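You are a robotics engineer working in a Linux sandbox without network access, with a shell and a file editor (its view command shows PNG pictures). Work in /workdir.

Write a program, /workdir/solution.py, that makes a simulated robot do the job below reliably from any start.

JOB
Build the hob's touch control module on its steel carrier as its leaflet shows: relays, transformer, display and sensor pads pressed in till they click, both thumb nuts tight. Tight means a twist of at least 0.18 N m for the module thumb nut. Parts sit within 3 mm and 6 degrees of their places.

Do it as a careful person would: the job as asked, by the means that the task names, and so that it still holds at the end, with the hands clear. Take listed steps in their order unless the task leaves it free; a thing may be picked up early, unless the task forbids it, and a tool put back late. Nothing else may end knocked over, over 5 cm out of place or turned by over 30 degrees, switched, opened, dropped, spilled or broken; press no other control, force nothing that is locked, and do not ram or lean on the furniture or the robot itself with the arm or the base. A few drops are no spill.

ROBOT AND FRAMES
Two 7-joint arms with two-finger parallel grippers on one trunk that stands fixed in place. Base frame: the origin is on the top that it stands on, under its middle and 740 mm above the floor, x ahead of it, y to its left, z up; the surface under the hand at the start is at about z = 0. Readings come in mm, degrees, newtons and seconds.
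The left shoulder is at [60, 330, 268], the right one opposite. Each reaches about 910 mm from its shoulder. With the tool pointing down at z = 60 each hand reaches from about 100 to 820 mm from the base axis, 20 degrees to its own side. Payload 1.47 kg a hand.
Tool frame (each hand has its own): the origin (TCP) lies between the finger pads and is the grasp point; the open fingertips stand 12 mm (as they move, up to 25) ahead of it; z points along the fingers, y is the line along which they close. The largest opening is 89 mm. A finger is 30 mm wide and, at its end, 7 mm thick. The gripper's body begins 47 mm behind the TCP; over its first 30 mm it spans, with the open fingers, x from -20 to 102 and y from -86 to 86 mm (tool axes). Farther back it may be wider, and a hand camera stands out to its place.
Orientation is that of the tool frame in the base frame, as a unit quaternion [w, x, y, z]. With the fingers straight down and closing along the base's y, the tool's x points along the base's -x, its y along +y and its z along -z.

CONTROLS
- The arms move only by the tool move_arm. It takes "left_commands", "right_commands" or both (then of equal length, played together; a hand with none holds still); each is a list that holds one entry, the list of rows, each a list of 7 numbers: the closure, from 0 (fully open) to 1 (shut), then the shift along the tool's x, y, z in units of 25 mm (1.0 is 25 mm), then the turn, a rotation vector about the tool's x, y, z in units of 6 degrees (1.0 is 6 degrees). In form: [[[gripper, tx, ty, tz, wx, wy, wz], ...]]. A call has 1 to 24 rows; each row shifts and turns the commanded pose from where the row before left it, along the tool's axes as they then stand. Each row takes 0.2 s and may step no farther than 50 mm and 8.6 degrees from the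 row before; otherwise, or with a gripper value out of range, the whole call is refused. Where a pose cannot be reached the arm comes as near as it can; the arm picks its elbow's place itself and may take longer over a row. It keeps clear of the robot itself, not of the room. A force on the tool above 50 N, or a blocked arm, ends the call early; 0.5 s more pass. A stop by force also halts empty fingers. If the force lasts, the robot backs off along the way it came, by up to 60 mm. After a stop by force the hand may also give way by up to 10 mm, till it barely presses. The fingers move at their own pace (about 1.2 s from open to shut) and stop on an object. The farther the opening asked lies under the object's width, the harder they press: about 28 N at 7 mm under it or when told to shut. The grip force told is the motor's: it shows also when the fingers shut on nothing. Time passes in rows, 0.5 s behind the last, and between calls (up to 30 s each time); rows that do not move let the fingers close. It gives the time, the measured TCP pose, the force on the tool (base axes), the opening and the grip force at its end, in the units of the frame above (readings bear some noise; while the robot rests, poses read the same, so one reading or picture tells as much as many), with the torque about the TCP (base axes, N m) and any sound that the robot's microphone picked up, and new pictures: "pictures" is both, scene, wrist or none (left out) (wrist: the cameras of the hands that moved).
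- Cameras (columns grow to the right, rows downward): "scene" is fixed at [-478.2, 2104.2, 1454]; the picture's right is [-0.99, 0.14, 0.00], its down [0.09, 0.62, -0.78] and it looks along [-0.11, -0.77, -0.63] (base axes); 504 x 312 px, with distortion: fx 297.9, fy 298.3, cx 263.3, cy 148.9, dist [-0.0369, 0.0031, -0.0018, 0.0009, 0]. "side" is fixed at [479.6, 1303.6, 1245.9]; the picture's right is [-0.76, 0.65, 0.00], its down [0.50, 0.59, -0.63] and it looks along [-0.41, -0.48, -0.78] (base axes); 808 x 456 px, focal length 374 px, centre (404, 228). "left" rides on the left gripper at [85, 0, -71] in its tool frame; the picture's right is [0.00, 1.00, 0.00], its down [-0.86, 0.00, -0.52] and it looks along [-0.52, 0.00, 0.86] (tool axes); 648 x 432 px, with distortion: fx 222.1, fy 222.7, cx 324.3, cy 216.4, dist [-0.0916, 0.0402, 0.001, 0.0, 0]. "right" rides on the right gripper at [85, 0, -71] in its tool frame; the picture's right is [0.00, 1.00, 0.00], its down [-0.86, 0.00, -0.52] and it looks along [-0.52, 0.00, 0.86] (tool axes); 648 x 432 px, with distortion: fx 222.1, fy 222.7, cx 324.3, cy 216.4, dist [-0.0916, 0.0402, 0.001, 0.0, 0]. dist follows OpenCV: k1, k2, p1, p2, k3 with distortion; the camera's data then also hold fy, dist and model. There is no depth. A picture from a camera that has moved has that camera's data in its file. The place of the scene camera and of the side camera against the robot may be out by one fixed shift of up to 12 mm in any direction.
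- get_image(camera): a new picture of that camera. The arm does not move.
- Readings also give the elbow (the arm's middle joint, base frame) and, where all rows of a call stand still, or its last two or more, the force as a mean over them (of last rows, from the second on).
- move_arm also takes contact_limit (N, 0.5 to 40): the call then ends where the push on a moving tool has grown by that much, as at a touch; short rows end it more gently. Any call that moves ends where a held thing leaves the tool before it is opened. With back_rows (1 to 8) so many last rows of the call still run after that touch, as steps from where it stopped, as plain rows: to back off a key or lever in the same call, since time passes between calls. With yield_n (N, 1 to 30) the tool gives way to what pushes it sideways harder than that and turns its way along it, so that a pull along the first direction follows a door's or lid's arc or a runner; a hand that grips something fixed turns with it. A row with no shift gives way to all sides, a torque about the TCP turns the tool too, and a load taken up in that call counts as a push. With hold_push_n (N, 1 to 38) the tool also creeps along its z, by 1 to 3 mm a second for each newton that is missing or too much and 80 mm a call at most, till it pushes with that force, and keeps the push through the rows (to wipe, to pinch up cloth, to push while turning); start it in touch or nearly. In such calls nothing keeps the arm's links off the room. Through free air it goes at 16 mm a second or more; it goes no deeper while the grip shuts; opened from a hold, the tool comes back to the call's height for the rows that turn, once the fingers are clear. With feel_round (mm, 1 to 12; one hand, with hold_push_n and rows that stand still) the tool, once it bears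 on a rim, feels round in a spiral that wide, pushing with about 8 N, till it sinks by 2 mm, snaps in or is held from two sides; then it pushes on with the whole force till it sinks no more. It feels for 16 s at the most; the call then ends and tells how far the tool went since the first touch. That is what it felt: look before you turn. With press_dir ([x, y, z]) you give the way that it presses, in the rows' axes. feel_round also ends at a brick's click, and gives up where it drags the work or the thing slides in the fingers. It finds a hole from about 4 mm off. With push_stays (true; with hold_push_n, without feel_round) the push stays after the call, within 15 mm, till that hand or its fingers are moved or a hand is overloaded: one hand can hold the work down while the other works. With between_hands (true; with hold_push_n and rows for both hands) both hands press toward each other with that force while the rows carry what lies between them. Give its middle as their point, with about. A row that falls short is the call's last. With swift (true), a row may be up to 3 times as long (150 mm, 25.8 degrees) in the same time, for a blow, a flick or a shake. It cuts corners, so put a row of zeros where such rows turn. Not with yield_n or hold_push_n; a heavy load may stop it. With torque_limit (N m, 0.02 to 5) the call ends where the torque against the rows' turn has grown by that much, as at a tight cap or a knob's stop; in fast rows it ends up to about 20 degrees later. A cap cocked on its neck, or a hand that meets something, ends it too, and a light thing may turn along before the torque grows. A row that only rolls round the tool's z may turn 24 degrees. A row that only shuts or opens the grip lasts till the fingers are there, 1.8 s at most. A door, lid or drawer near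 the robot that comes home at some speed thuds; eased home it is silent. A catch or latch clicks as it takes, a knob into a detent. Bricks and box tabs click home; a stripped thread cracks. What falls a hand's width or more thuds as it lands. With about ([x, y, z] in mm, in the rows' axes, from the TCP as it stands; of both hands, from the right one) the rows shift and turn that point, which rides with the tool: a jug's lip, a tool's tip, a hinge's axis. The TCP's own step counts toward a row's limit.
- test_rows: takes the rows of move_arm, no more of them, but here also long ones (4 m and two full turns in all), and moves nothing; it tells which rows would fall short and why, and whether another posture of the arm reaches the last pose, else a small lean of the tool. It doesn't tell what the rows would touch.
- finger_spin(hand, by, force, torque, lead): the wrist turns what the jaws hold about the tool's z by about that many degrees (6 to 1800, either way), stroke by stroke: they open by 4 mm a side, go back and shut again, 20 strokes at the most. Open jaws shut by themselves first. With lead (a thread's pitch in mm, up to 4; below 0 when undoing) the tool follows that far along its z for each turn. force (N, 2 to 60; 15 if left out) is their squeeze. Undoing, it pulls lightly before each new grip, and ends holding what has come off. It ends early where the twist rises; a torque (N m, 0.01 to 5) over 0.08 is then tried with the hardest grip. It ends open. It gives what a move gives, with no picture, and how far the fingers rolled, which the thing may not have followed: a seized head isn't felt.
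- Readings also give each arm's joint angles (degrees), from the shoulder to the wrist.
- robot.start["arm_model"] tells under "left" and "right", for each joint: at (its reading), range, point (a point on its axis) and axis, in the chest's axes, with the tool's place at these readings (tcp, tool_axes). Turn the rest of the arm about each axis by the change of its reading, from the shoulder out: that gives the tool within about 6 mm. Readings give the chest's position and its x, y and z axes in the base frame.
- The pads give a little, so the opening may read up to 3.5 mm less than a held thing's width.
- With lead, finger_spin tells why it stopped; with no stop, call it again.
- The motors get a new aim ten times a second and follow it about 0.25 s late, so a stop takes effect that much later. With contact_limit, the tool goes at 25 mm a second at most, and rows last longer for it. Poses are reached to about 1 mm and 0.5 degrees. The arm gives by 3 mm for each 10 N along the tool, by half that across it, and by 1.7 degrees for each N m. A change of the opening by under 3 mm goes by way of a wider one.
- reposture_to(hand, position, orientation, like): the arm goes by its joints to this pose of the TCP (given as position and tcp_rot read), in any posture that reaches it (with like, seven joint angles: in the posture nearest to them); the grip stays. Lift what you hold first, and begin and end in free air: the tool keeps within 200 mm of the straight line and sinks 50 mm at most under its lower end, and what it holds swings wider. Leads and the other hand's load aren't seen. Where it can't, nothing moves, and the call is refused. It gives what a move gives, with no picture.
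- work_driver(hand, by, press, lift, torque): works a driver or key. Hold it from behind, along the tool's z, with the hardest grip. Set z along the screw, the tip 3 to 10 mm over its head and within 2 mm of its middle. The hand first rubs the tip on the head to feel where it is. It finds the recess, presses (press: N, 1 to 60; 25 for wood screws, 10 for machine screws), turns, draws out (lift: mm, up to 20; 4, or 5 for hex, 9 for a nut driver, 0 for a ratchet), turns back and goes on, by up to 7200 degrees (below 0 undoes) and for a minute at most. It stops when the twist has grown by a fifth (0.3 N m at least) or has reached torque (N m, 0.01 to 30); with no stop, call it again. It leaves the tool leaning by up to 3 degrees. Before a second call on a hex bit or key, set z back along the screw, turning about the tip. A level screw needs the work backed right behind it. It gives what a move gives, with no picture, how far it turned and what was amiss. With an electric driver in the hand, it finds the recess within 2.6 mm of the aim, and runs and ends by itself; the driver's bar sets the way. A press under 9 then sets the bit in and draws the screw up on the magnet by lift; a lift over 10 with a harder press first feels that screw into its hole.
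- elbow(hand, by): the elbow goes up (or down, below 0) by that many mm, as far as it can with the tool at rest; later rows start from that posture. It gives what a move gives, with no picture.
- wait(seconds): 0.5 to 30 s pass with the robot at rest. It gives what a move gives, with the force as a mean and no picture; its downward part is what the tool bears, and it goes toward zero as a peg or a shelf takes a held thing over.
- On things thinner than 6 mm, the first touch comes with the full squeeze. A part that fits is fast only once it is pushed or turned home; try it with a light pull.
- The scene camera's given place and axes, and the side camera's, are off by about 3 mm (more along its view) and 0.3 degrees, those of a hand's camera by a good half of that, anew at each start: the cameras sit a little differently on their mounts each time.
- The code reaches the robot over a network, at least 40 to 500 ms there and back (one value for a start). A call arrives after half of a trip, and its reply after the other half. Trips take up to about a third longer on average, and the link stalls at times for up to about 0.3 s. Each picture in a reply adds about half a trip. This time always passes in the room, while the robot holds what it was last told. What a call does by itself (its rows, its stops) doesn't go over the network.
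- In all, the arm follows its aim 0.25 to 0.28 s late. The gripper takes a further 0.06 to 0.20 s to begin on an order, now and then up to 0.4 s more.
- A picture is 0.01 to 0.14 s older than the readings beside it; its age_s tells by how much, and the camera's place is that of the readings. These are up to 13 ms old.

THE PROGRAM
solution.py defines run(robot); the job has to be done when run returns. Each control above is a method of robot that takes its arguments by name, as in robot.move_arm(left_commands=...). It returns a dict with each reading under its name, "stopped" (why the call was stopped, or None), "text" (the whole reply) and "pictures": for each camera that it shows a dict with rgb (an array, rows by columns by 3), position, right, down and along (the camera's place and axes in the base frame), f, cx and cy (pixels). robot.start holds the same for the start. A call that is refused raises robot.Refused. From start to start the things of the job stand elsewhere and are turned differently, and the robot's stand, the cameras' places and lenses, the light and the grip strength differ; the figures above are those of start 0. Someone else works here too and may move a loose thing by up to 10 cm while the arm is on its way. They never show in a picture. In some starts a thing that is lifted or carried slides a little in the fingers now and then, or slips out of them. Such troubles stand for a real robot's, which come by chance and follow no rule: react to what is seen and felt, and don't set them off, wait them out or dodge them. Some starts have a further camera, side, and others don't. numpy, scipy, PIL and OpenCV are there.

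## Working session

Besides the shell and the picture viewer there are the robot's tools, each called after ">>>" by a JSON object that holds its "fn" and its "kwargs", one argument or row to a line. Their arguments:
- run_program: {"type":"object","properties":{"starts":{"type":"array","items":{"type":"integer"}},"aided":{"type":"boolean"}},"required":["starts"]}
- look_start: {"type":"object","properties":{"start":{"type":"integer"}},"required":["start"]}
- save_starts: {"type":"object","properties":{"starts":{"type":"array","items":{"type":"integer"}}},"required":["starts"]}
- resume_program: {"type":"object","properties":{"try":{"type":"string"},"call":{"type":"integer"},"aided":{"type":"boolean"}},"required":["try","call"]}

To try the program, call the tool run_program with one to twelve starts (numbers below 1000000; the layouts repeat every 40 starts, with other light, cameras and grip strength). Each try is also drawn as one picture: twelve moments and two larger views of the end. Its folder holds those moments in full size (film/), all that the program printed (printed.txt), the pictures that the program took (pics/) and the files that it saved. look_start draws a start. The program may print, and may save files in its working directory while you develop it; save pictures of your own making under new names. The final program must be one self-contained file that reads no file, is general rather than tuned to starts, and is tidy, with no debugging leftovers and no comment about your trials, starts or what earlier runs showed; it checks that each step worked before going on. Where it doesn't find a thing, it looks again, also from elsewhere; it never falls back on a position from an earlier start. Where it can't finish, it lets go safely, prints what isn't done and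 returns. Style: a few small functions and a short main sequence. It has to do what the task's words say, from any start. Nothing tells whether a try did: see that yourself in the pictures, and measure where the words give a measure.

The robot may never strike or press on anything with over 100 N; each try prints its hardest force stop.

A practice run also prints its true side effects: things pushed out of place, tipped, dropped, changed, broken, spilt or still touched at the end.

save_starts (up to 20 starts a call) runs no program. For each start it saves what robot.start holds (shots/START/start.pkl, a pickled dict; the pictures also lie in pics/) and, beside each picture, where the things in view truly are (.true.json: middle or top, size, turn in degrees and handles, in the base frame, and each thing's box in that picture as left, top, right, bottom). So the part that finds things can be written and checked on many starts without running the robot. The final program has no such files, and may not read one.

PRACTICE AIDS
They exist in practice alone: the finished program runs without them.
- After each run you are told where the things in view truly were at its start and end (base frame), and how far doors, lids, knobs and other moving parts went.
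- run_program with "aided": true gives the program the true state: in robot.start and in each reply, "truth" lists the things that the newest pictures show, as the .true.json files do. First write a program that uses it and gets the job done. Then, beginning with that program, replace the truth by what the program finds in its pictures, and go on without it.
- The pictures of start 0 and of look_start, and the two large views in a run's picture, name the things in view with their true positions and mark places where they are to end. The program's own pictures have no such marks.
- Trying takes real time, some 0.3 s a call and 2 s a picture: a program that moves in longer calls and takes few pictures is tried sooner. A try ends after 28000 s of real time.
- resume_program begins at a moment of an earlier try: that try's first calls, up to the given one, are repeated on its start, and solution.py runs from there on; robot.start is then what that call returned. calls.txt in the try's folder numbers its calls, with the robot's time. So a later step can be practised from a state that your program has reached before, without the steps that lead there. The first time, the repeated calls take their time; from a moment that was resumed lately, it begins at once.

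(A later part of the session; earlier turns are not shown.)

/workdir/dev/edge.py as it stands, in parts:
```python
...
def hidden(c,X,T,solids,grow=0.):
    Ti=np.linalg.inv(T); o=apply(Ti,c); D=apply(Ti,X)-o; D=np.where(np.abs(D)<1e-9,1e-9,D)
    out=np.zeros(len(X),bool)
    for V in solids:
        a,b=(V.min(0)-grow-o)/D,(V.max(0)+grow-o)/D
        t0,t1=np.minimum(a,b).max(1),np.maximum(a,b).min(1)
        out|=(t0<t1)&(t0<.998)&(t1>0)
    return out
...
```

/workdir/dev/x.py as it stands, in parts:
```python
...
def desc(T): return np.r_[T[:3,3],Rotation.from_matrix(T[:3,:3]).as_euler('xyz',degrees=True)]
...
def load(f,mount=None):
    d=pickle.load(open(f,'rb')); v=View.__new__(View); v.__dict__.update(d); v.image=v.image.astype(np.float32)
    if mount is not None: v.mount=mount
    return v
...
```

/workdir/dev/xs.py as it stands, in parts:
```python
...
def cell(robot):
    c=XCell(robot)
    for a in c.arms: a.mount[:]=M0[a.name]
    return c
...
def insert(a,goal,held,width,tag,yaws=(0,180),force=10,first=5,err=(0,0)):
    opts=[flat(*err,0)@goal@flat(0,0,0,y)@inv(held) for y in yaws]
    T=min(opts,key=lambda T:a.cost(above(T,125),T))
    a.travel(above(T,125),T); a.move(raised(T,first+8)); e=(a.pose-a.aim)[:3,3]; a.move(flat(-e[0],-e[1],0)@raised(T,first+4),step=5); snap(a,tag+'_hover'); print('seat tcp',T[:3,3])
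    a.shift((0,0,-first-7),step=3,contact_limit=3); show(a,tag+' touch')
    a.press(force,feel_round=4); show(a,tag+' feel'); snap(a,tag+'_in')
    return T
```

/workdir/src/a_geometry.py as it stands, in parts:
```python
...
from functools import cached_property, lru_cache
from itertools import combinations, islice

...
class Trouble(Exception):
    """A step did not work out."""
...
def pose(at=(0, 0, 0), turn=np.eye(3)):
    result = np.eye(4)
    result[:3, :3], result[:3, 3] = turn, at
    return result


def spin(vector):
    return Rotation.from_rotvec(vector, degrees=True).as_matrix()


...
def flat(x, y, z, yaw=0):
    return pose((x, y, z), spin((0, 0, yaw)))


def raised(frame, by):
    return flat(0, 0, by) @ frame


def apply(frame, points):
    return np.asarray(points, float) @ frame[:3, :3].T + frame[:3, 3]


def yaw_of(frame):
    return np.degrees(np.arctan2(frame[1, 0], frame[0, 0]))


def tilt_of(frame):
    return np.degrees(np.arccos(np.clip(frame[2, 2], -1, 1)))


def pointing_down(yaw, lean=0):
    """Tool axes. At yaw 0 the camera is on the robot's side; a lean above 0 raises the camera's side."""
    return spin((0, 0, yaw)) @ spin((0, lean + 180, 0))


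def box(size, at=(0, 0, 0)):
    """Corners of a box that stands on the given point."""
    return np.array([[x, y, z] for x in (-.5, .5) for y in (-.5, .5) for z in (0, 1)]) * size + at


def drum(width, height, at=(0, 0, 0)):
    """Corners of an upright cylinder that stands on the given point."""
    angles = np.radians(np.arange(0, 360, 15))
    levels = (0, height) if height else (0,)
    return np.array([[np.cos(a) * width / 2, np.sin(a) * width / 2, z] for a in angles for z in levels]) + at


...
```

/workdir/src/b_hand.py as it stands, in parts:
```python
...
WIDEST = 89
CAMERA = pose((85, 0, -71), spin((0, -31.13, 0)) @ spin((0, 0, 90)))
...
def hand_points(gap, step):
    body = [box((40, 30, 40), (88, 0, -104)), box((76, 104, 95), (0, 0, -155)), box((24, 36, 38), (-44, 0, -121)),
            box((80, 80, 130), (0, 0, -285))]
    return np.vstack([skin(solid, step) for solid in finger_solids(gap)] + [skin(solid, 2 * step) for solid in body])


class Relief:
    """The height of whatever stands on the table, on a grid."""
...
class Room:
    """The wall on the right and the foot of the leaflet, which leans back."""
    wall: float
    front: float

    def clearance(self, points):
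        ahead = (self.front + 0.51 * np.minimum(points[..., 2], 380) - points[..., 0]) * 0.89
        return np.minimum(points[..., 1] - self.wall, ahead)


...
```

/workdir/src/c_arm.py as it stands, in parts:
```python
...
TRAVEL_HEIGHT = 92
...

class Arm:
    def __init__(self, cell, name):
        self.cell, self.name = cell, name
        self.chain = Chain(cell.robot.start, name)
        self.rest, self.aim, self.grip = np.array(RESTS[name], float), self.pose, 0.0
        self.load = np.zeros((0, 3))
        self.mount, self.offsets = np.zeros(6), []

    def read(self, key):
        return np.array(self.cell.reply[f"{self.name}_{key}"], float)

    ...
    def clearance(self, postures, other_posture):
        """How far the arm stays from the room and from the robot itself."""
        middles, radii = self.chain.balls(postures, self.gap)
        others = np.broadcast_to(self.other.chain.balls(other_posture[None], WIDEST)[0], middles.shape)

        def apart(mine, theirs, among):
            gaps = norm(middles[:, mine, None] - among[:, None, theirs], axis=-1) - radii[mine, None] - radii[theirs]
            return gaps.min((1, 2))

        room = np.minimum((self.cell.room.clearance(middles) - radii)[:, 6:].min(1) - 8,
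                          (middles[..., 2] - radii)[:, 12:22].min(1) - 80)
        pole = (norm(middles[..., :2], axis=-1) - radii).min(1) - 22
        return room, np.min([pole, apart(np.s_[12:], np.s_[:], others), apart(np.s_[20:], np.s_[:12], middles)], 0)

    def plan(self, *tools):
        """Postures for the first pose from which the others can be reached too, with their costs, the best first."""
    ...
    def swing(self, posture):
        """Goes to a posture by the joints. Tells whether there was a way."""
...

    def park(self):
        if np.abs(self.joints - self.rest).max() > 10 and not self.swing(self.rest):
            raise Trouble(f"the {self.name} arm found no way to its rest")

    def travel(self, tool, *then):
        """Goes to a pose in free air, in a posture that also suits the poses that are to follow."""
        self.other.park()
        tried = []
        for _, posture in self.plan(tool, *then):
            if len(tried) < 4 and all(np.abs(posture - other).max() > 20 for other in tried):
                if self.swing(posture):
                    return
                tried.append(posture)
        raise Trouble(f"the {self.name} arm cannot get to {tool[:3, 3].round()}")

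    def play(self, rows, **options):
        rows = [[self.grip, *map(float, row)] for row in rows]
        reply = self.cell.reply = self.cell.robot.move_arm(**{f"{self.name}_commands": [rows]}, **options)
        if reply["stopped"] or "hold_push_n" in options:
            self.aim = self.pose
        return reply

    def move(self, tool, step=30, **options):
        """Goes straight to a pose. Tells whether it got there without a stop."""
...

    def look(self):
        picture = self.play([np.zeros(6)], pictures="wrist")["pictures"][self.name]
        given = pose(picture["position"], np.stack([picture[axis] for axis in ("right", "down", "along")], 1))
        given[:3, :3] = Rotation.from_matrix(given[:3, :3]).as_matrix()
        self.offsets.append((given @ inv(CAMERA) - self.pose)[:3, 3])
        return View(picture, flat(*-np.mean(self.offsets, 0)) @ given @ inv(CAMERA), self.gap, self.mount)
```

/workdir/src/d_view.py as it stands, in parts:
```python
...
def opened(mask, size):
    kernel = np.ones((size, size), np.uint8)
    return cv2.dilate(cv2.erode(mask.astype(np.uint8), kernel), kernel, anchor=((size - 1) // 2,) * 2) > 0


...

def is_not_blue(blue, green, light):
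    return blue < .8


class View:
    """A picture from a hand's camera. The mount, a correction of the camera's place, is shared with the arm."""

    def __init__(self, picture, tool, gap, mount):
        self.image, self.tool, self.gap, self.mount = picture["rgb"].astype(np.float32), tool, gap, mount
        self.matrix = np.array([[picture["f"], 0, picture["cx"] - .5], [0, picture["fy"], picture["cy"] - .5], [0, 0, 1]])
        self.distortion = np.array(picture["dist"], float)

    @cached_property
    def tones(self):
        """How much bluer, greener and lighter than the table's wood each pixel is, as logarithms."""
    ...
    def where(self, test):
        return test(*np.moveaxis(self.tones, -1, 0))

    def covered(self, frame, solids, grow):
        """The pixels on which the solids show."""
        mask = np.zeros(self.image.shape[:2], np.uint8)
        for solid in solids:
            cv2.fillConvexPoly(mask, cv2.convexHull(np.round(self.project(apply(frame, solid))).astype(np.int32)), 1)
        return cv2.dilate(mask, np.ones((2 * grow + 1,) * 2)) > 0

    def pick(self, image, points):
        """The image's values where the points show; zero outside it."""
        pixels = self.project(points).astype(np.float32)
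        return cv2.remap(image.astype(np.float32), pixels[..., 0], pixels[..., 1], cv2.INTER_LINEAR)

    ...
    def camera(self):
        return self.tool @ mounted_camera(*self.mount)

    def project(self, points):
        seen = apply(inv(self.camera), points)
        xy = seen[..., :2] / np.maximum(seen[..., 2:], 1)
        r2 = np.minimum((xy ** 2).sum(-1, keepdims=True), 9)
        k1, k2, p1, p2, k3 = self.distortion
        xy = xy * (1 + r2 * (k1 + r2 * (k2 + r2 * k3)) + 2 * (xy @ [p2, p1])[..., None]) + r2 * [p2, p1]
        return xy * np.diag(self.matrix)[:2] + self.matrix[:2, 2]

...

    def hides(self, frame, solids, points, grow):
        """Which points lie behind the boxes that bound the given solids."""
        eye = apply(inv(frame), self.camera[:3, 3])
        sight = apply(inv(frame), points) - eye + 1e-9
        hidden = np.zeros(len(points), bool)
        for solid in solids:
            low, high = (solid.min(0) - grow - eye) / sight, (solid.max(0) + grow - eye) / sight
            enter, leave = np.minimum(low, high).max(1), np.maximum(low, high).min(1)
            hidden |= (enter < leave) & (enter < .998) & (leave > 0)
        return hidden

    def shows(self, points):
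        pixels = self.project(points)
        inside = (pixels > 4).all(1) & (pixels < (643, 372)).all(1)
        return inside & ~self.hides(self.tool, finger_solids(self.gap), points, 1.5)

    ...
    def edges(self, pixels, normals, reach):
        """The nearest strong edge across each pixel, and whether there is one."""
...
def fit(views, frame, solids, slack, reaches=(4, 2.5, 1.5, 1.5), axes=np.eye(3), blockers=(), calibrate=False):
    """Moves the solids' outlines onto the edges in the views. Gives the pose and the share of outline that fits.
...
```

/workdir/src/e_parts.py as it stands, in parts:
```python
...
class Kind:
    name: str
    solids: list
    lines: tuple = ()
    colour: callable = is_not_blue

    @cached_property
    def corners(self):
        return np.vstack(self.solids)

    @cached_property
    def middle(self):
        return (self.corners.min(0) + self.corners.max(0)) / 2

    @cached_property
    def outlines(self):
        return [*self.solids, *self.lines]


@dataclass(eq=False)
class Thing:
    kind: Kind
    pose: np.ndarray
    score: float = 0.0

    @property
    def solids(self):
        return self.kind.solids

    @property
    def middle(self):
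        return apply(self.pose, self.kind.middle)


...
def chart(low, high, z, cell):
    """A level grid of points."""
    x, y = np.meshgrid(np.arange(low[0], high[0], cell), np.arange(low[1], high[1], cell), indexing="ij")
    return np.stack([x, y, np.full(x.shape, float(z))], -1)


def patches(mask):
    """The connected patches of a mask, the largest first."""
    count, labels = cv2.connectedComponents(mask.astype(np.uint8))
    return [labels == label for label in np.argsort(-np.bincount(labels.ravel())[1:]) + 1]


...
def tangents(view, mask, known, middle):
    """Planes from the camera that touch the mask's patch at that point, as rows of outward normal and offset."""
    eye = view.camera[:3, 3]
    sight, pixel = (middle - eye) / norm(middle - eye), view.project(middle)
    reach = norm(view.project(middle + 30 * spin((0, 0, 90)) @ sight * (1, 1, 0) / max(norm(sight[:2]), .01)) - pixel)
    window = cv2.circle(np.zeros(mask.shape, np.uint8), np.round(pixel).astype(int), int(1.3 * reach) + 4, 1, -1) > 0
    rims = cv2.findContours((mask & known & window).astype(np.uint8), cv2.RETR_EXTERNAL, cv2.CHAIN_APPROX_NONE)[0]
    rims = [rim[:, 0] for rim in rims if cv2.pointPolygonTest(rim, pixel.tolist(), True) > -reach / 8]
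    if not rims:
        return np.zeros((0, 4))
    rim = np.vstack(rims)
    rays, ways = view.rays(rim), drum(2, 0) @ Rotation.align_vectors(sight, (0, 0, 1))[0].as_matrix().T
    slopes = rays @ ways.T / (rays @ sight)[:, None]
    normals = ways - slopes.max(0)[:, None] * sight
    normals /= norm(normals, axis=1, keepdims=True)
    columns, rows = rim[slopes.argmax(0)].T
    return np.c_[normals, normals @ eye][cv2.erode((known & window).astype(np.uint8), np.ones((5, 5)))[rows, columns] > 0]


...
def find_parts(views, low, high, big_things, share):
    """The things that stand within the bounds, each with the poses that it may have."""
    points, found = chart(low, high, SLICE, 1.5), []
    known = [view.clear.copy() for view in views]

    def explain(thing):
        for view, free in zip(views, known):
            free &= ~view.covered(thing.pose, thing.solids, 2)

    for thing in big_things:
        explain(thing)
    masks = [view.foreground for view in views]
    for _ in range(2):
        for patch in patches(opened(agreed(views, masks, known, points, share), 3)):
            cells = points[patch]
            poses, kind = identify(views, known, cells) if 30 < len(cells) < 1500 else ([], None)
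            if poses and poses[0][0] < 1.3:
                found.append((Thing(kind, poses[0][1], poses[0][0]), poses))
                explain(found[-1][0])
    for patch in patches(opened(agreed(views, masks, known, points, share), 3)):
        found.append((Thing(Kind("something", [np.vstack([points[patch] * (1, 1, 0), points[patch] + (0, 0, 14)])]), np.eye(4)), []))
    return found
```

View /workdir/pics/a.png

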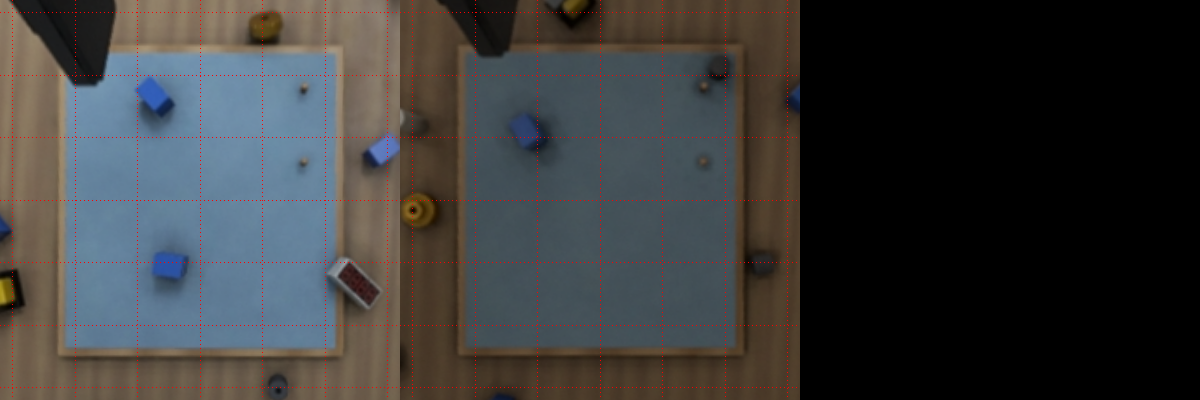

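```bash
cd /workdir
git init -q 2>/dev/null; printf 'runs\nshots\npics\nstart0\n__pycache__\n' > .gitignore; git add -A >/dev/null; git commit -qm ctx3 
rm src/e_parts.py
cat > src/e_kinds.py <<'E'
# ---------------------------------------------------------------- the things of the job

@dataclass(eq=False)
class Kind:
    """A kind of thing. Its frame lies in the middle of its underside.

    solids, lines: its convex pieces, and flat outlines that show on them
    colour:        the test that its pixels pass
    twins:         the turns that leave its shape as it is
    mark:          (face, reader) for what tells the twins apart; the reader gives 1 or more where it is plain
    """
    name: str
    solids: list
    lines: tuple = ()
    colour: callable = is_not_blue
    twins: tuple = ((0, 0, 0),)
    mark: tuple = ()

    @cached_property
    def corners(self):
        return np.vstack(self.solids)

    @cached_property
    def middle(self):
        return (self.corners.min(0) + self.corners.max(0)) / 2

    @cached_property
    def outlines(self):
        return [*self.solids, *self.lines]


@dataclass(eq=False)
class Thing:
    kind: Kind
    pose: np.ndarray

    @property
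    def solids(self):
        return self.kind.solids

    @property
    def middle(self):
        return apply(self.pose, self.kind.middle)

    def turned(self, vector):
        middle = self.kind.middle
        return Thing(self.kind, self.pose @ pose(middle, spin(vector)) @ pose(-middle))


def faces(solid):
    return [solid[solid[:, axis] == bound[axis]] for axis in range(3) for bound in (solid.min(0), solid.max(0))]


def rings(widths, heights, xs=(0,)):
    return [drum(width, 0, (x, 0, height)) for width in widths for height in heights for x in xs]


def read_label(tones):
    """The relay's rating is printed in white, above its middle."""
    above, on, below = (tones([(x, -10.7, z) for x in range(-5, 6)])[:, 0].mean() for z in (17.5, 14, 10))
    return ((above + below) / 2 - on) / .15


def read_hole(tones):
    """The pad has a hole in its underside."""
    return (tones(drum(9, 0))[:, 2].min() - tones(drum(1.2, 0))[:, 2].mean()) / .15


def read_digits(tones):
    return -tones([(x, y, 14) for x in range(-15, 16, 2) for y in (-3, 0, 3)])[:, 1].mean() / .1


def read_coil(tones):
    return (tones([(0, -9, 20.4), (0, 9, 20.4)])[:, 1].mean() - tones([(-10, 0, 24), (10, 0, 24)])[:, 1].mean()) / .3


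def read_terminal(tones):
    return -tones([(x, -40, 24) for x in range(-100, -39, 3)])[:, 0].mean() / .3


def read_pegs(tones):
    return (.7 - tones([(-90, 80, 20), (-30, 80, 20)])[:, 0].max()) / .2


UP, HALF_TURN, BOX_TURNS = (0, 0, 1), ((0, 0, 0), (0, 0, 180)), ((0, 0, 0), (0, 0, 180), (180, 0, 0), (0, 180, 0))
STUDS, RELAY_PLACES, PAD_PLACES = (-104, 104), (-75, -45, -15, 15), (-70, -35, 70)

RELAY = Kind("relay", [box((15.4, 21.4, 20))], faces(box((15.4, 21.4, 20))), is_blue, BOX_TURNS, ((0, -1, 0), read_label))
TRANSFORMER = Kind("transformer", [box((31.5, 27.5, 6)), box((31.5, 10.3, 18), (0, 0, 6)), box((18, 25.2, 12), (0, 0, 8.4))],
                   [box((31.5, 10.3, 0), (0, 0, 24))], mark=(UP, read_coil))
SPACER = Kind("spacer", [drum(15, 30)], rings((6.6, 15), (0, 30)), is_grey)
NUT = Kind("thumb nut", [drum(26.3, 9, (0, 0, 5)), drum(12.5, 5)], rings([6.4], (0, 14)) + rings([26.3], (5, 14)), is_yellow)
DISPLAY = Kind("display", [box((40, 18, 14))], [box((37, 15, 0), (0, 0, 14)), *faces(box((40, 18, 14)))[:4]], is_grey,
               BOX_TURNS[::2], (UP, read_digits))
PAD = Kind("sensor pad", [drum(15.6, 15)], rings([15.6], (0, 15)), is_grey, BOX_TURNS[::2], ((0, 0, -1), read_hole))

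CARRIER = Kind("carrier", [box((249.5, 67.3, 3), (0, 0, 12)), box((269, 89.5, 12)), box((69.5, 12, 12), (-70, -38, 12)),
                           *(drum(5.8, 59, (x, 0, 15)) for x in STUDS)], (), is_black, HALF_TURN, (UP, read_terminal))
POWER_BOARD = Kind("power board", [box((240, 56, 3)), box((36.6, 32.6, 4), (60, 0, 3)),
                                   *(box((20.6, 26.6, 4), (x, 0, 3)) for x in RELAY_PLACES)],
                   rings([15], [3], STUDS), is_brown, HALF_TURN)
TOUCH_BOARD = Kind("touch board", [box((240, 56, 3)), box((44.6, 22.6, 4), (18, 0, 3))],
                   rings([15], [3], STUDS) + rings([21], [3], PAD_PLACES), is_green, HALF_TURN)
MAT = Kind("mat", [box((238, 218, 1), (0, 0, 8)), box((250, 230, 8)), *(drum(5, 12, (x, 80, 9)) for x in (-90, -30))],
           (), is_mat, HALF_TURN, (UP, read_pegs))
RACK = Kind("rack", [box((290, 245, 12)), *(box((16, 200, 12), (x, 0, 12)) for x in (-60, 60))])
COLUMN = Kind("column", [drum(128, 14), drum(92, 90)])
POLE = Kind("pole", [drum(102, 60), box((135, 56, 48), (8, 0, 60))])
MAT_TOP, RACK_TOP = 9, 24


E
cat > src/f_find.py <<'E'
# ---------------------------------------------------------------- finding things in pictures

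def chart(low, high, z, cell):
    """A level grid of points."""
    x, y = np.meshgrid(np.arange(low[0], high[0], cell), np.arange(low[1], high[1], cell), indexing="ij")
    return np.stack([x, y, np.full(x.shape, float(z))], -1)


def patches(mask):
    """The connected patches of a mask, the largest first."""
    labels = cv2.connectedComponents(mask.astype(np.uint8))[1]
    return [labels == label for label in np.argsort(-np.bincount(labels.ravel())[1:]) + 1]


def votes(views, masks, usable, points):
    """For each point, how many views show it within their mask, and how many show it at all."""
    return (sum(view.pick(mask & free, points) > .5 for view, mask, free in zip(views, masks, usable)),
            sum(view.pick(free, points) > .5 for view, free in zip(views, usable)))


def measure_room(views):
    points = chart((0, -900), (700, 400), 0, 3)
    wood = opened(votes(views, [view.where(is_wood) for view in views], [view.clear for view in views], points)[0], 5)
    return Room(np.percentile(np.where(wood, points[..., 1], 0).min(1)[wood.any(1)], 25),
                np.percentile(np.where(wood, points[..., 0], 0).max(0)[wood.any(0)], 60))


def facing(thing, eye):
    """How squarely the thing's marked face looks at the eye."""
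    return thing.pose[:3, :3] @ thing.kind.mark[0] @ (eye - thing.middle) / norm(eye - thing.middle)


def marked(views, thing):
    """How plainly the mark shows where it would be on the thing, from 0 to 1; None where no view can tell."""
    views = [view for view in views if thing.kind.mark and facing(thing, view.eye) > .45
             and view.shows(apply(thing.pose, [thing.kind.middle]))[0]]
    if not views:
        return None
    view = max(views, key=lambda view: facing(thing, view.eye) ** 2 / norm(view.eye - thing.middle))
    return np.clip(thing.kind.mark[1](lambda points: view.pick(view.tones, apply(thing.pose, [points]))[0]), 0, 1)


def belief(views, thing):
    reading = marked(views, thing)
    return .4 if reading is None else reading


def find_plate(views, kind, level, low, high):
    """A big flat thing that stands on that level, by the colour of its first solid; None if there is none."""
    (length, width, _), top = np.ptp(kind.solids[0], axis=0), kind.solids[0][:, 2].max()
    points, pattern = chart(low, high, level + top, 3), chart((-180, -180), (181, 181), 0, 3)
    coloured, seen = votes(views, [view.where(kind.colour) for view in views], [view.clear for view in views], points)
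    share, options = (coloured / np.maximum(seen, 1)).astype(np.float32), []
    for yaw in range(0, 180, 3):
        outside = (np.abs(apply(flat(0, 0, 0, -yaw), pattern)[..., :2]) - (length / 2, width / 2)).max(-1)
        inner, border = outside < 0, (outside > 0) & (outside < 12)
        match = cv2.filter2D(share, -1, inner / inner.sum() - .5 * border / border.sum(), borderType=cv2.BORDER_CONSTANT)
        options.append((match.max(), flat(*points.reshape(-1, 3)[match.argmax(), :2], level, yaw)))
    match, frame = max(options, key=lambda option: option[0])
    if match < .25:
        return None
    near = sorted(views, key=lambda view: norm(view.eye - frame[:3, 3]) / (view.shows(frame[None, :3, 3])[0] + .1))[:4]
    fits = [fit(near, Thing(kind, frame).turned(twin).pose, kind.outlines, (4, 4, 0, 0, 0, 2)) for twin in kind.twins]
    return Thing(kind, max(fits, key=lambda result: result[1] + belief(near, Thing(kind, result[0])))[0])


def tangents(view, mask, usable, middle):
    """Planes from the camera that touch the mask's patch at that point, as rows of outward normal and offset."""
    sight, pixel = (middle - view.eye) / norm(middle - view.eye), view.project(middle)
    ways = drum(2, 0) @ Rotation.align_vectors(sight, UP)[0].as_matrix().T
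    window = usable & view.covered(pose(middle), [34 * ways], 1)
    rims = cv2.findContours((mask & window).astype(np.uint8), cv2.RETR_EXTERNAL, cv2.CHAIN_APPROX_NONE)[0]
    rims = [rim[:, 0] for rim in rims if cv2.pointPolygonTest(rim, pixel.tolist(), True) > -4]
    if not rims:
        return np.zeros((0, 4))
    rim = np.vstack(rims)
    rays = view.rays(rim)
    slopes = rays @ ways.T / (rays @ sight)[:, None]
    normals = ways - slopes.max(0)[:, None] * sight
    normals /= norm(normals, axis=1, keepdims=True)
    columns, rows = rim[slopes.argmax(0)].T
    return np.c_[normals, normals @ view.eye][cv2.erode(window.astype(np.uint8), np.ones((5, 5)))[rows, columns] > 0]


def between_planes(kind, planes):
    """Guesses at how the part may lie so that it touches the planes: (mean miss, thing, whether it lies flat)."""
    normals, offsets, corners = planes[:, :3], planes[:, 3], kind.corners - kind.middle

    def room(turns):
        return offsets - (normals @ turns @ corners.T).max(-1)

    def misses(values):
        return np.r_[room(spin(values[3:]) @ turn) - normals @ values[:3], values[3:] / 10]

    def guess(place, turn, lies_flat):
        miss = np.sqrt(np.log1p((room(turn) - normals @ place) ** 2).mean())
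        return miss, Thing(kind, pose(place, turn) @ pose(-kind.middle)), lies_flat

    for lying in ((0, 0), (45, 0), (90, 0), (135, 0), (180, 0), (0, 90)):
        turns = spin(np.outer(np.arange(144) * 5, UP)) @ spin((*lying, 0))
        heights = np.repeat((0, MAT_TOP), 72) - (corners @ turns[0, 2]).min()
        left = room(turns) - np.outer(heights, normals[:, 2])
        places = left @ np.linalg.pinv(normals[:, :2]).T
        best = np.abs(left - places @ normals[:, :2].T).sum(1).argmin()
        place, turn = np.r_[places[best], heights[best]], turns[best]
        if sum(lying) % 90 == 0:
            yield guess(place, turn, True)
        values = least_squares(misses, np.r_[place, 0, 0, 0], loss="cauchy", x_scale=(1, 1, 1, 4, 4, 4), max_nfev=20).x
        yield guess(values[:3], spin(values[3:]) @ turn, False)


def identify(views, usable, cells):
    """Guesses at what stands on these points, and how; the best first."""
    middle, guesses = cells.mean(0), []
    near = sorted(zip(views, usable), key=lambda pair: norm(pair[0].eye - middle))
    near = [(view, free) for view, free in near if view.pick(free, cells[None]).mean() > .7][:5]
    blue, yellow = (np.mean([view.pick(view.where(test), cells[None]) for view, _ in near] or 0)
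                    for test in (is_blue, is_yellow))
    for kind in [RELAY] if blue > .3 else [NUT] if yellow > .8 else [NUT, TRANSFORMER] if yellow > .1 else [PAD, SPACER, DISPLAY]:
        planes = [tangents(view, view.foreground & view.where(kind.colour) | view.black & (kind in (TRANSFORMER, DISPLAY)),
                           free, middle) for view, free in near]
        if sum(len(some) > 8 for some in planes) >= 2:
            guesses += between_planes(kind, np.vstack(planes))
    return sorted(guesses, key=lambda guess: guess[0])


def find_parts(views, room, low, high, others, share):
    """For each small thing within the bounds, a list of guesses. It must show in that share of the views."""
    points, found = chart(low, high, MAT_TOP + 2.5, 1.5), []
    usable = [view.clear & (room.clearance(view.ground) > 3) & (view.ground[..., 0] > -55) for view in views]

    def explain(thing):
        for view, free in zip(views, usable):
            free &= ~view.covered(thing.pose, thing.solids, 2)

    def unexplained():
        taken, seen = votes(views, [view.foreground for view in views], usable, points)
        return [points[patch] for patch in patches(opened((taken >= 2) & (taken >= share * seen), 3))]

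    for thing in others:
        explain(thing)
    for _ in range(2):
        for cells in unexplained():
            guesses = identify(views, usable, cells) if 30 < len(cells) < 1500 else []
            if guesses and guesses[0][0] < 1.4:
                found.append(guesses)
                explain(guesses[0][1])
    return found + [[(0, Thing(Kind("something", [np.vstack([cells * (1, 1, 0), cells + (0, 0, 14)])]), pose()), False)]
                    for cells in unexplained() if len(cells) > 20]


def sharpen(views, guesses, neighbours):
    """Fits the guesses to the edges. Gives the best one, its share of fitting outline, and its lead over other ways of lying."""
    options = []
    for miss, thing, lies_flat in guesses:
        if miss < guesses[0][0] + .7:
            kind, slack = thing.kind, (1.5, 1.5, 0, 0, 0, 5) if lies_flat else (1.5, 1.5, 1.5, 6, 6, 6)
            thing = max((thing.turned(twin) for twin in kind.twins), key=lambda twin: belief(views, twin))
            frame, share = fit(views, thing.pose @ pose(kind.middle), [solid - kind.middle for solid in kind.outlines],
                               slack, (4, 3, 2, 1.5, 1.5), blockers=neighbours)
            thing = max((Thing(kind, frame @ pose(-kind.middle)).turned(twin) for twin in kind.twins),
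                        key=lambda twin: belief(views, twin))
            options.append((share + .08 * lies_flat + .12 * belief(views, thing), share, thing))
    score, share, best = max(options, key=lambda option: option[0])
    rivals = [other for other, _, thing in options
              if thing.kind is not best.kind or abs(abs(thing.pose[2, 2]) - abs(best.pose[2, 2])) > .2]
    return best, share, score - max(rivals, default=0)


E
python - <<'E'
s=open('src/d_view.py').read()
s=s.replace('''def is_not_blue(''','''def is_black(blue, green, light):
    return (np.abs(blue - .4) < .2) & (np.abs(green) < .12) & (light < -.4)


def is_brown(blue, green, light):
    return (blue < -.3) & (green < .2)


def is_green(blue, green, light):
    return (blue > .35) & (green > .2)


def is_not_blue(''')
s=s.replace('''    @cached_property
    def clear(self):''','''    @cached_property
    def black(self):
        """What is far darker than its surroundings."""
        light = np.clip(128 + 40 * self.tones[..., 2], 0, 255).astype(np.uint8)
        return opened(light < cv2.medianBlur(light, 101) - 36.0, 5)

    @cached_property
    def ground(self):
        """Where each pixel's ray meets the table's plane."""
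        rays = self.rays(np.stack(np.meshgrid(np.arange(1.5, 648, 4), np.arange(1.5, 432, 4)), -1)).reshape(108, 162, 3)
        return cv2.resize(self.eye + rays * self.eye[2] / np.maximum(-rays[..., 2:], 1e-3), (648, 432))

    @cached_property
    def clear(self):''')
s=s.replace('''    def project(self''','''    @property
    def eye(self):
        return self.camera[:3, 3]

    def project(self''')
a=s.index('    def hides(self'); b=s.index('    def shows(')
s=s[:a]+s[b:]
s=s.replace('''class View:''','''def hidden(eye, frame, solids, points, grow):
    """Which points lie behind the boxes that bound the given solids."""
    eye = apply(inv(frame), eye)
    sight = apply(inv(frame), points) - eye + 1e-9
    behind = np.zeros(len(points), bool)
    for solid in solids:
        low, high = (solid.min(0) - grow - eye) / sight, (solid.max(0) + grow - eye) / sight
        enter, leave = np.minimum(low, high).max(1), np.maximum(low, high).min(1)
        behind |= (enter < leave) & (enter < .998) & (leave > 0)
    return behind


class View:''')
s=s.replace('self.hides(','hidden(self.eye, ')
open('src/d_view.py','w').write(s)

s=open('src/b_hand.py').read()
s=s.replace('''    """The wall on the right and the foot of the leaflet, which leans back."""''','''    """The wall on the right and the foot of the leaflet, which leans back; also the trunk's pole with its bracket."""''')
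s=s.replace('''        ahead = (self.front + 0.51 * np.minimum(points[..., 2], 380) - points[..., 0]) * 0.89
        return np.minimum(points[..., 1] - self.wall, ahead)''','''        x, y, z = np.moveaxis(points, -1, 0)
        leaflet = (self.front + 0.51 * np.minimum(z, 380) - x) * 0.89
        bracket = norm(np.maximum([x - 75, np.abs(y) - 28, z - 108], 0), axis=0)
        return np.min([y - self.wall, leaflet, bracket, np.hypot(x + 45, y) - 28], 0)''')
open('src/b_hand.py','w').write(s)
s=open('src/c_arm.py').read()
s=s.replace('''        pole = (norm(middles[..., :2], axis=-1) - radii).min(1) - 22
        return room, np.min([pole, apart(np.s_[12:], np.s_[:], others), apart(np.s_[20:], np.s_[:12], middles)], 0)''','''        return room, np.minimum(apart(np.s_[12:], np.s_[:], others), apart(np.s_[20:], np.s_[:12], middles))''')
a=s.index('    def look(self)')
s=s[:a]+'''    def lift(self):
        """Goes straight up, till the hand and its load are above everything on the table."""
        tool = above(self.aim, self.gap, self.load)
        return tool[2, 3] < self.aim[2, 3] + 2 or self.move(tool)

    def view(self):
        """The picture that came with the last reply."""
        picture = self.cell.reply["pictures"][self.name]
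        given = pose(picture["position"], np.stack([picture[axis] for axis in ("right", "down", "along")], 1))
        given[:3, :3] = Rotation.from_matrix(given[:3, :3]).as_matrix()
        self.offsets.append((given @ inv(CAMERA) - self.pose)[:3, 3])
        return View(picture, pose(-np.mean(self.offsets, 0)) @ given @ inv(CAMERA), self.gap, self.mount)

    def look(self):
        self.play([np.zeros(6)], pictures="wrist")
        return self.view()


'''
s=s.replace('''class Arm:''','''def above(tool, gap, load=()):
    """The pose raised till the hand and its load are at the height of travel."""
    lowest = apply(tool, [*hand_points(gap, 100), *load])[:, 2].min()
    return raised(tool, max(0, TRAVEL_HEIGHT + 6 - lowest))


class Arm:''')
open('src/c_arm.py','w').write(s)
E
cat > src/g_cell.py <<'E'
# ---------------------------------------------------------------- looking around

def viewpoint(point, yaw, lean, height, slant):
    """The tool's pose at that height from which the camera sees the point at that angle from the vertical."""
    turn = pointing_down(yaw, lean)
    eye = turn @ CAMERA[:3, 3]
    back = (height + eye[2] - point[2]) * np.tan(np.radians(slant))
    return pose((*(point - spin((0, 0, yaw)) @ (back, 0, 0) - eye)[:2], height), turn)


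def angle_between(a, b):
    return np.degrees(np.arccos(np.clip(a @ b / norm(a) / norm(b), -1, 1)))


class Cell:
    """The robot and what it knows of its table."""

    def __init__(self, robot):
        self.robot, self.reply = robot, robot.start
        self.arms = [Arm(self, name) for name in ("left", "right")]
        self.room = measure_room([arm.view() for arm in self.arms])
        self.fixtures = [Thing(POLE, pose()), *(Thing(COLUMN, pose(arm.chain.base)) for arm in self.arms)]
        self.plates, self.parts, self.fitted = {}, [], []

    @property
    def module(self):
        carrier = self.plates[CARRIER]
        return [carrier, *(Thing(kind, carrier.pose @ seat) for kind, seat in self.fitted)]

    def furniture(self):
        return [*self.fixtures, *self.plates.values(), *(self.module[1:] if self.fitted else ())]

    def relief(self, margin, without=None):
        return Relief([thing for thing in self.furniture() + self.parts if thing is not without], margin)

    def viewpoints(self, point, yaws, styles, arms=None):
        """Feasible ways to look at a point, as (cost, arm, tool). A style is lean, height and slant."""
        relief, hand, options = self.relief(14), hand_points(WIDEST, 15), []
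        for (rank, style), yaw in product(enumerate(styles), yaws):
            tool = viewpoint(point, yaw, *style)
            rise = max(0, 20 - relief.clearance(apply(tool, hand)))
            tool = viewpoint(point, yaw, style[0], style[1] + rise, style[2])
            eye = apply(tool, CAMERA[:3, 3])
            if (rise < 70 and self.room.clearance(apply(tool, hand)).min() > 15
                    and not any(hidden(eye, thing.pose, thing.solids[1:], [point], -6) for thing in self.fixtures)):
                options += [(arm.cost(above(tool, WIDEST), tool) + rank + rise / 40, arm, tool) for arm in arms or self.arms]
        return [option for option in options if option[0] < np.inf]

    def look_from(self, options, count, views=(), point=None):
        """Adds views from the cheapest of the options; with a point, from all round it."""
        def drawback(option):
            cost, arm, tool = option
            way = None if point is None else (apply(tool, CAMERA[:3, 3]) - point)[:2]
            crowding = 0 if point is None else sum(
                max(angle - 130, 115 - angle) / 22 for angle in (angle_between(way, (view.eye - point)[:2]) for view in views))
            return cost + crowding + 1.5 * arm.parked

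        views, options, count = list(views), list(options), count + len(views)
        while options and len(views) < count:
            _, arm, tool = options.pop(np.argmin([drawback(option) for option in options]))
            if arm.travel(above(tool, WIDEST), tool):
                arm.move(tool)
                views.append(arm.look())
                arm.lift()
        return views

    def look_round(self, point, styles, arms=None, views=()):
        return self.look_from(self.viewpoints(point, range(0, 360, 30), styles, arms), 3, views, point)

    def overlook(self, lean=20):
        """Views of the whole table from above."""
        views = []
        for row, y in enumerate(np.linspace(430, self.room.wall + 170, int((260 - self.room.wall) / 220) + 2)):
            for x in (self.room.front - 140, 160)[::(-1) ** row]:
                arm = self.arms[y < -20]
                views = self.look_from(self.viewpoints(np.array((x, y, 0)), range(0, 360, 45), [(lean, 215, 10)], [arm]), 1, views)
        return views

    def survey(self):
        """Finds everything on the table, and learns how each hand's camera sits."""
        low, high = (-50, self.room.wall), (self.room.front, 700)
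        for lean in (20, 5, 30):
            views = self.overlook(lean)
            for kind, level in ((CARRIER, 0), (MAT, 0), (POWER_BOARD, RACK_TOP), (TOUCH_BOARD, RACK_TOP)):
                self.plates[kind] = self.plates.get(kind) or find_plate(views, kind, level, low, high)
            self.plates = {kind: plate for kind, plate in self.plates.items() if plate}
            if {CARRIER, POWER_BOARD, TOUCH_BOARD} <= set(self.plates):
                break
        else:
            raise Trouble("the carrier or a board is not to be seen")
        first, second = self.plates[POWER_BOARD].pose, self.plates[TOUCH_BOARD].pose
        self.plates[RACK] = Thing(RACK, flat(*(first + second)[:2, 3] / 2, 0, yaw_of(first)))
        carrier = self.plates[CARRIER]
        for arm in self.arms[::-1]:
            close = self.look_round(carrier.middle, [(-10, 140, 35), (10, 160, 20)], [arm])
            carrier.pose, share = fit(close, carrier.pose, CARRIER.outlines, (4, 4, 0, 0, 0, 2), (6, 4, 2.5, 1.5, 1.5), calibrate=True)
            print("calibrated", arm.name, arm.mount, share)
        self.parts = [guesses[0][1] for guesses in find_parts(views, self.room, low, high, self.furniture(), .75)]
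        return views

    def examine(self, point):
        """Looks closely at what is there and at its neighbours. Gives the part nearest to the point, if any."""
        point, views = np.r_[point[:2], 12], []
        for _ in range(2):
            views = self.look_round(point, [(-10, 62, 35), (0, 110, 20)], views=views)
            found = find_parts(views, self.room, point - 70, point + 70, self.furniture(), .8)
            found.sort(key=lambda guesses: norm(guesses[0][1].middle - point))
            near = [guesses[0][1] for guesses in found if norm(guesses[0][1].middle - point) < 55]
            self.parts = near + [part for part in self.parts if norm(part.middle - point) > 45
                                 and all(norm(part.middle - other.middle) > 15 for other in near)]
            self.last = views, found
            if not near or norm(near[0].middle - point) > 20 or near[0].kind.name == "something":
                return None
            part, share, lead = sharpen(views, found[0], near[1:])
            print("examined", part.kind.name, part.middle.round(1), round(tilt_of(part.pose)), round(share, 2), round(lead, 2))
            self.parts[0] = part
            if share > .55 and lead > .08:
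                break
        self.parts[0] = self.which_way_up(part, views)
        return self.parts[0]

    def which_way_up(self, part, views):
        """The twin of the part that bears its mark. Takes further views of faces that may hold it."""
        twins = [part.turned(twin) for twin in part.kind.twins]
        for twin in twins * bool(part.kind.mark):
            face = twin.pose[:3, :3] @ twin.kind.mark[0]
            if max(marked(views, other) or 0 for other in twins) < 1 and abs(face[2]) < .6 and all(
                    facing(twin, view.eye) < .7 for view in views):
                yaws = np.degrees(np.arctan2(-face[1], -face[0])) + np.array([0, -20, 20])
                views += self.look_from(self.viewpoints(twin.middle, yaws, [(-20, 55, 55), (-10, 62, 42)]), 1)
        print("marks", [marked(views, twin) for twin in twins], len(views))
        return max(twins, key=lambda twin: belief(views, twin) + .05 * twin.pose[2, 2])


E
python - <<'E'
s=open('src/c_arm.py').read()
a=s.index('    def park(self)'); b=s.index('    def play(')
s=s[:a]+'''    def park(self):
        if not self.parked and not self.swing(self.rest):
            raise Trouble(f"the {self.name} arm found no way to its rest")

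    def travel(self, tool, *then):
        """Goes to a pose in free air, in a posture that suits the poses that are to follow. Tells whether it could."""
        self.other.park()
        tried = []
        for _, posture in self.plan(tool, *then):
            if len(tried) < 4 and all(np.abs(posture - other).max() > 20 for other in tried):
                if self.swing(posture):
                    return True
                tried.append(posture)
        return False

'''+s[b:]
s=s.replace('''    @property
    def other(self):''','''    @property
    def parked(self):
        return np.abs(self.joints - self.rest).max() < 10

    @property
    def other(self):''')
open('src/c_arm.py','w').write(s)
s=open('src/a_geometry.py').read()
s=s.replace('import combinations, islice','import islice, product')
open('src/a_geometry.py','w').write(s)
E
cat > /tmp/s.py <<'E'
import sys; sys.path.insert(0,'/workdir/dev')
from x import *
from collect import unpack
def unpack(d):
    v=View.__new__(View); v.__dict__.update(d); v.image=v.image.astype(np.float32); return v
for f in sorted(glob.glob('runs/028_start*/data.pk')):
    d=pickle.load(open(f,'rb')); M={h:np.zeros(6) for h in('left','right')}
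    def views(l):
        o=[unpack(v) for v in l]
        for v in o: v.mount=M[v.hand]
        return o
    vs=views(d['survey']); room=Room(*d['room']); low,high=(-50,room.wall),(room.front,700); P={}
    for kind,level in ((CARRIER,0),(MAT,0),(POWER_BOARD,24),(TOUCH_BOARD,24)):
        t0=time.time(); P[kind]=p=find_plate(vs,kind,level,low,high); print(kind.name,desc(p.pose),marked(vs,p),[(t['centre'],t['yaw']) for t in d['things'] if kind.name in t['name']],round(time.time()-t0,1))
    for h in M:
        P[CARRIER].pose,q=fit(views(d['carrier_'+h]),P[CARRIER].pose,CARRIER.outlines,(4,4,0,0,0,2),(6,4,2.5,1.5,1.5),calibrate=True); print(h,M[h],desc(P[CARRIER].pose),q)
    a,b=P[POWER_BOARD].pose,P[TOUCH_BOARD].pose
    furn=[*P.values(),Thing(RACK,flat(*(a+b)[:2,3]/2,0,yaw_of(a))),Thing(POLE,pose()),Thing(COLUMN,flat(60,330,0)),Thing(COLUMN,flat(60,-330,0))]
    furn.remove(P[MAT])
    t0=time.time(); found=find_parts(vs,room,low,high,furn,.75); print(time.time()-t0)
    for g in found:
        th=g[0][1]; t=min(d['things'],key=lambda t:norm(t['centre']-th.middle)); print('  ',th.kind.name,th.middle.round(),round(g[0][0],2),'|',t['name'],round(norm(t['centre']-th.middle),1))
E
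python /tmp/s.py
```

```text
carrier [251.48 107.73   0.     0.     0.     2.88] 1.0 [([251.0, 108.0, 37.0], 3.0)] 1.9
mat [ 334.49 -161.68    0.      0.      0.    -89.35] 0.7231325 [([334.0, -160.0, 11.0], -90.0)] 1.3
power board [294.07 454.63  24.     0.     0.   -84.23] None [([294.0, 455.0, 28.0], -84.0)] 1.2
touch board [403.65 465.64  24.     0.     0.   -84.33] None [([404.0, 465.0, 29.0], -84.0)] 1.1
left [ 0.62  0.57 -1.28  0.09  0.02 -0.02] [250.93 108.04   0.     0.     0.     2.89] 0.7098993237992275
right [-0.63  1.22 -1.71  0.16  0.06  0.08] [251.01 108.21   0.     0.     0.     2.5 ] 0.6868431581846814
10.428185939788818
   display [ 456. -225.   11.] 0.77 | digit display 1.9
   transformer [ 172. -234.   13.] 1.07 | small transformer 0.7
   relay [ 479. -121.   10.] 0.73 | blue relay 1.6
   relay [ 166. -182.   12.] 0.72 | blue relay 2.5
   thumb nut [ 254. -352.    8.] 0.64 | module thumb nut 0.9
   thumb nut [386. -22.   8.] 0.91 | module thumb nut 1.8
   relay [ 313. -211.   20.] 0.7 | blue relay 1.5
   relay [301. -82.  20.] 0.72 | blue relay 1.7
   spacer [497.  20.  17.] 0.69 | white spacer 2.2
   sensor pad [ 396. -310.    9.] 0.48 | sensor pad 1.4
   sensor pad [421. 195.   8.] 0.86 | sensor pad 1.3
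   spacer [439.  63.  17.] 0.87 | white spacer 2.4
   sensor pad [390. 250.   8.] 1.0 | sensor pad 2.4
   something [267. 687.  13.] 0 | brown power board 234.0
   something [-26. 344.  13.] 0 | brown power board 339.0
   something [516. 459.  13.] 0 | green touch board 112.8
   something [142. 689.  13.] 0 | brown power board 279.7
   something [ -22. -330.   13.] 0 | small transformer 216.0
carrier [ 224.31   93.66    0.      0.      0.   -165.07] 0.0 [([225.0, 93.0, 37.0], -165.0)] 1.7
mat [ 334.86 -257.62    0.      0.      0.    -89.89] 1.0 [([334.0, -260.0, 11.0], -90.0)] 1.3
power board [ 284.95  369.79   24.      0.      0.   -100.84] None [([283.0, 372.0, 28.0], -101.0)] 1.3
touch board [ 390.94  350.04   24.      0.      0.   -100.69] None [([391.0, 351.0, 29.0], -101.0)] 1.2
left [-0.21  0.99  4.54  0.05 -0.11 -0.09] [ 225.32   92.97    0.      0.      0.   -164.98] 0.7500211150438281
right [ 0.66 -1.39 -1.52  0.09  0.11  0.06] [ 225.03   93.35    0.      0.      0.   -164.85] 0.7144257062095023
10.553553581237793
   display [ 397. -457.    8.] 0.53 | digit display 1.4
   relay [ 497. -176.   12.] 0.51 | blue relay 1.7
   thumb nut [310. -97.   1.] 0.98 | small transformer 11.5
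   thumb nut [ 155. -393.    7.] 0.53 | module thumb nut 1.0
   relay [ 252. -431.   10.] 0.57 | blue relay 0.3
   relay [414. -35.  12.] 0.53 | blue relay 1.7
   thumb nut [ 188. -268.    3.] 0.54 | module thumb nut 4.1
   relay [ 281. -208.   20.] 0.64 | blue relay 0.9
   spacer [429. 161.  15.] 0.35 | white spacer 0.7
   sensor pad [ 246. -115.    8.] 0.91 | sensor pad 1.8
   spacer [ 184. -198.   17.] 0.61 | white spacer 1.8
   spacer [ 428. -160.   13.] 1.13 | sensor pad 4.9
   sensor pad [ 464. -311.    7.] 0.8 | sensor pad 1.0
   something [267. 636.  13.] 0 | brown power board 264.9
   something [-23. 349.  13.] 0 | brown power board 307.3
   something [ 55. 584.  13.] 0 | brown power board 311.4
   something [ -18. -335.   13.] 0 | module thumb nut 183.9
   something [449. 588.  13.] 0 | green touch board 244.5
carrier [280.9  125.97   0.     0.     0.     3.66] 1.0 [([282.0, 125.0, 37.0], 4.0)] 1.8
mat [ 333.14 -161.62    0.      0.      0.    -89.91] 0.8119443 [] 1.2
power board [319.7  471.91  24.     0.     0.   -83.75] None [([321.0, 473.0, 28.0], -84.0)] 1.1
touch board [429.95 484.78  24.     0.     0.   -83.74] None [([430.0, 485.0, 29.0], -84.0)] 1.2
left [-0.12 -0.04  2.45 -0.07 -0.01 -0.  ] [281.69 125.36   0.     0.     0.     3.67] 0.7064351666349831
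right [-0.45  1.41  1.72  0.08 -0.01  0.02] [281.61 125.42   0.     0.     0.     3.61] 0.7052281942691202
9.299358367919922
   display [ 471. -248.   11.] 0.62 | digit display 1.9
   relay [444. -12.  10.] 0.8 | blue relay 2.1
   transformer [ 306. -338.   11.] 1.01 | small transformer 1.8
   relay [ 204. -110.   10.] 0.83 | blue relay 2.0
   relay [80. 88. 11.] 0.75 | blue relay 1.2
   thumb nut [356.  -4.  12.] 0.72 | module thumb nut 5.2
   relay [ 272. -274.   21.] 0.53 | blue relay 1.9
   thumb nut [  69. -255.    7.] 0.41 | module thumb nut 1.7
   sensor pad [ 307. -301.   10.] 0.66 | sensor pad 1.6
   sensor pad [ 139. -157.    8.] 0.88 | sensor pad 1.1
   spacer [225. -26.  18.] 0.93 | white spacer 3.5
   spacer [341. 218.  18.] 0.91 | white spacer 2.8
   something [266. 687.  13.] 0 | brown power board 221.5
   something [-25. 334.  13.] 0 | blue relay 268.0
   something [-18. 362.  13.] 0 | blue relay 290.7
   something [ -17. -329.   13.] 0 | module thumb nut 115.1
   something [ 374. -116.   13.] 0 | sensor pad 4.6bash: git: command not found
bash: git: command not found
```

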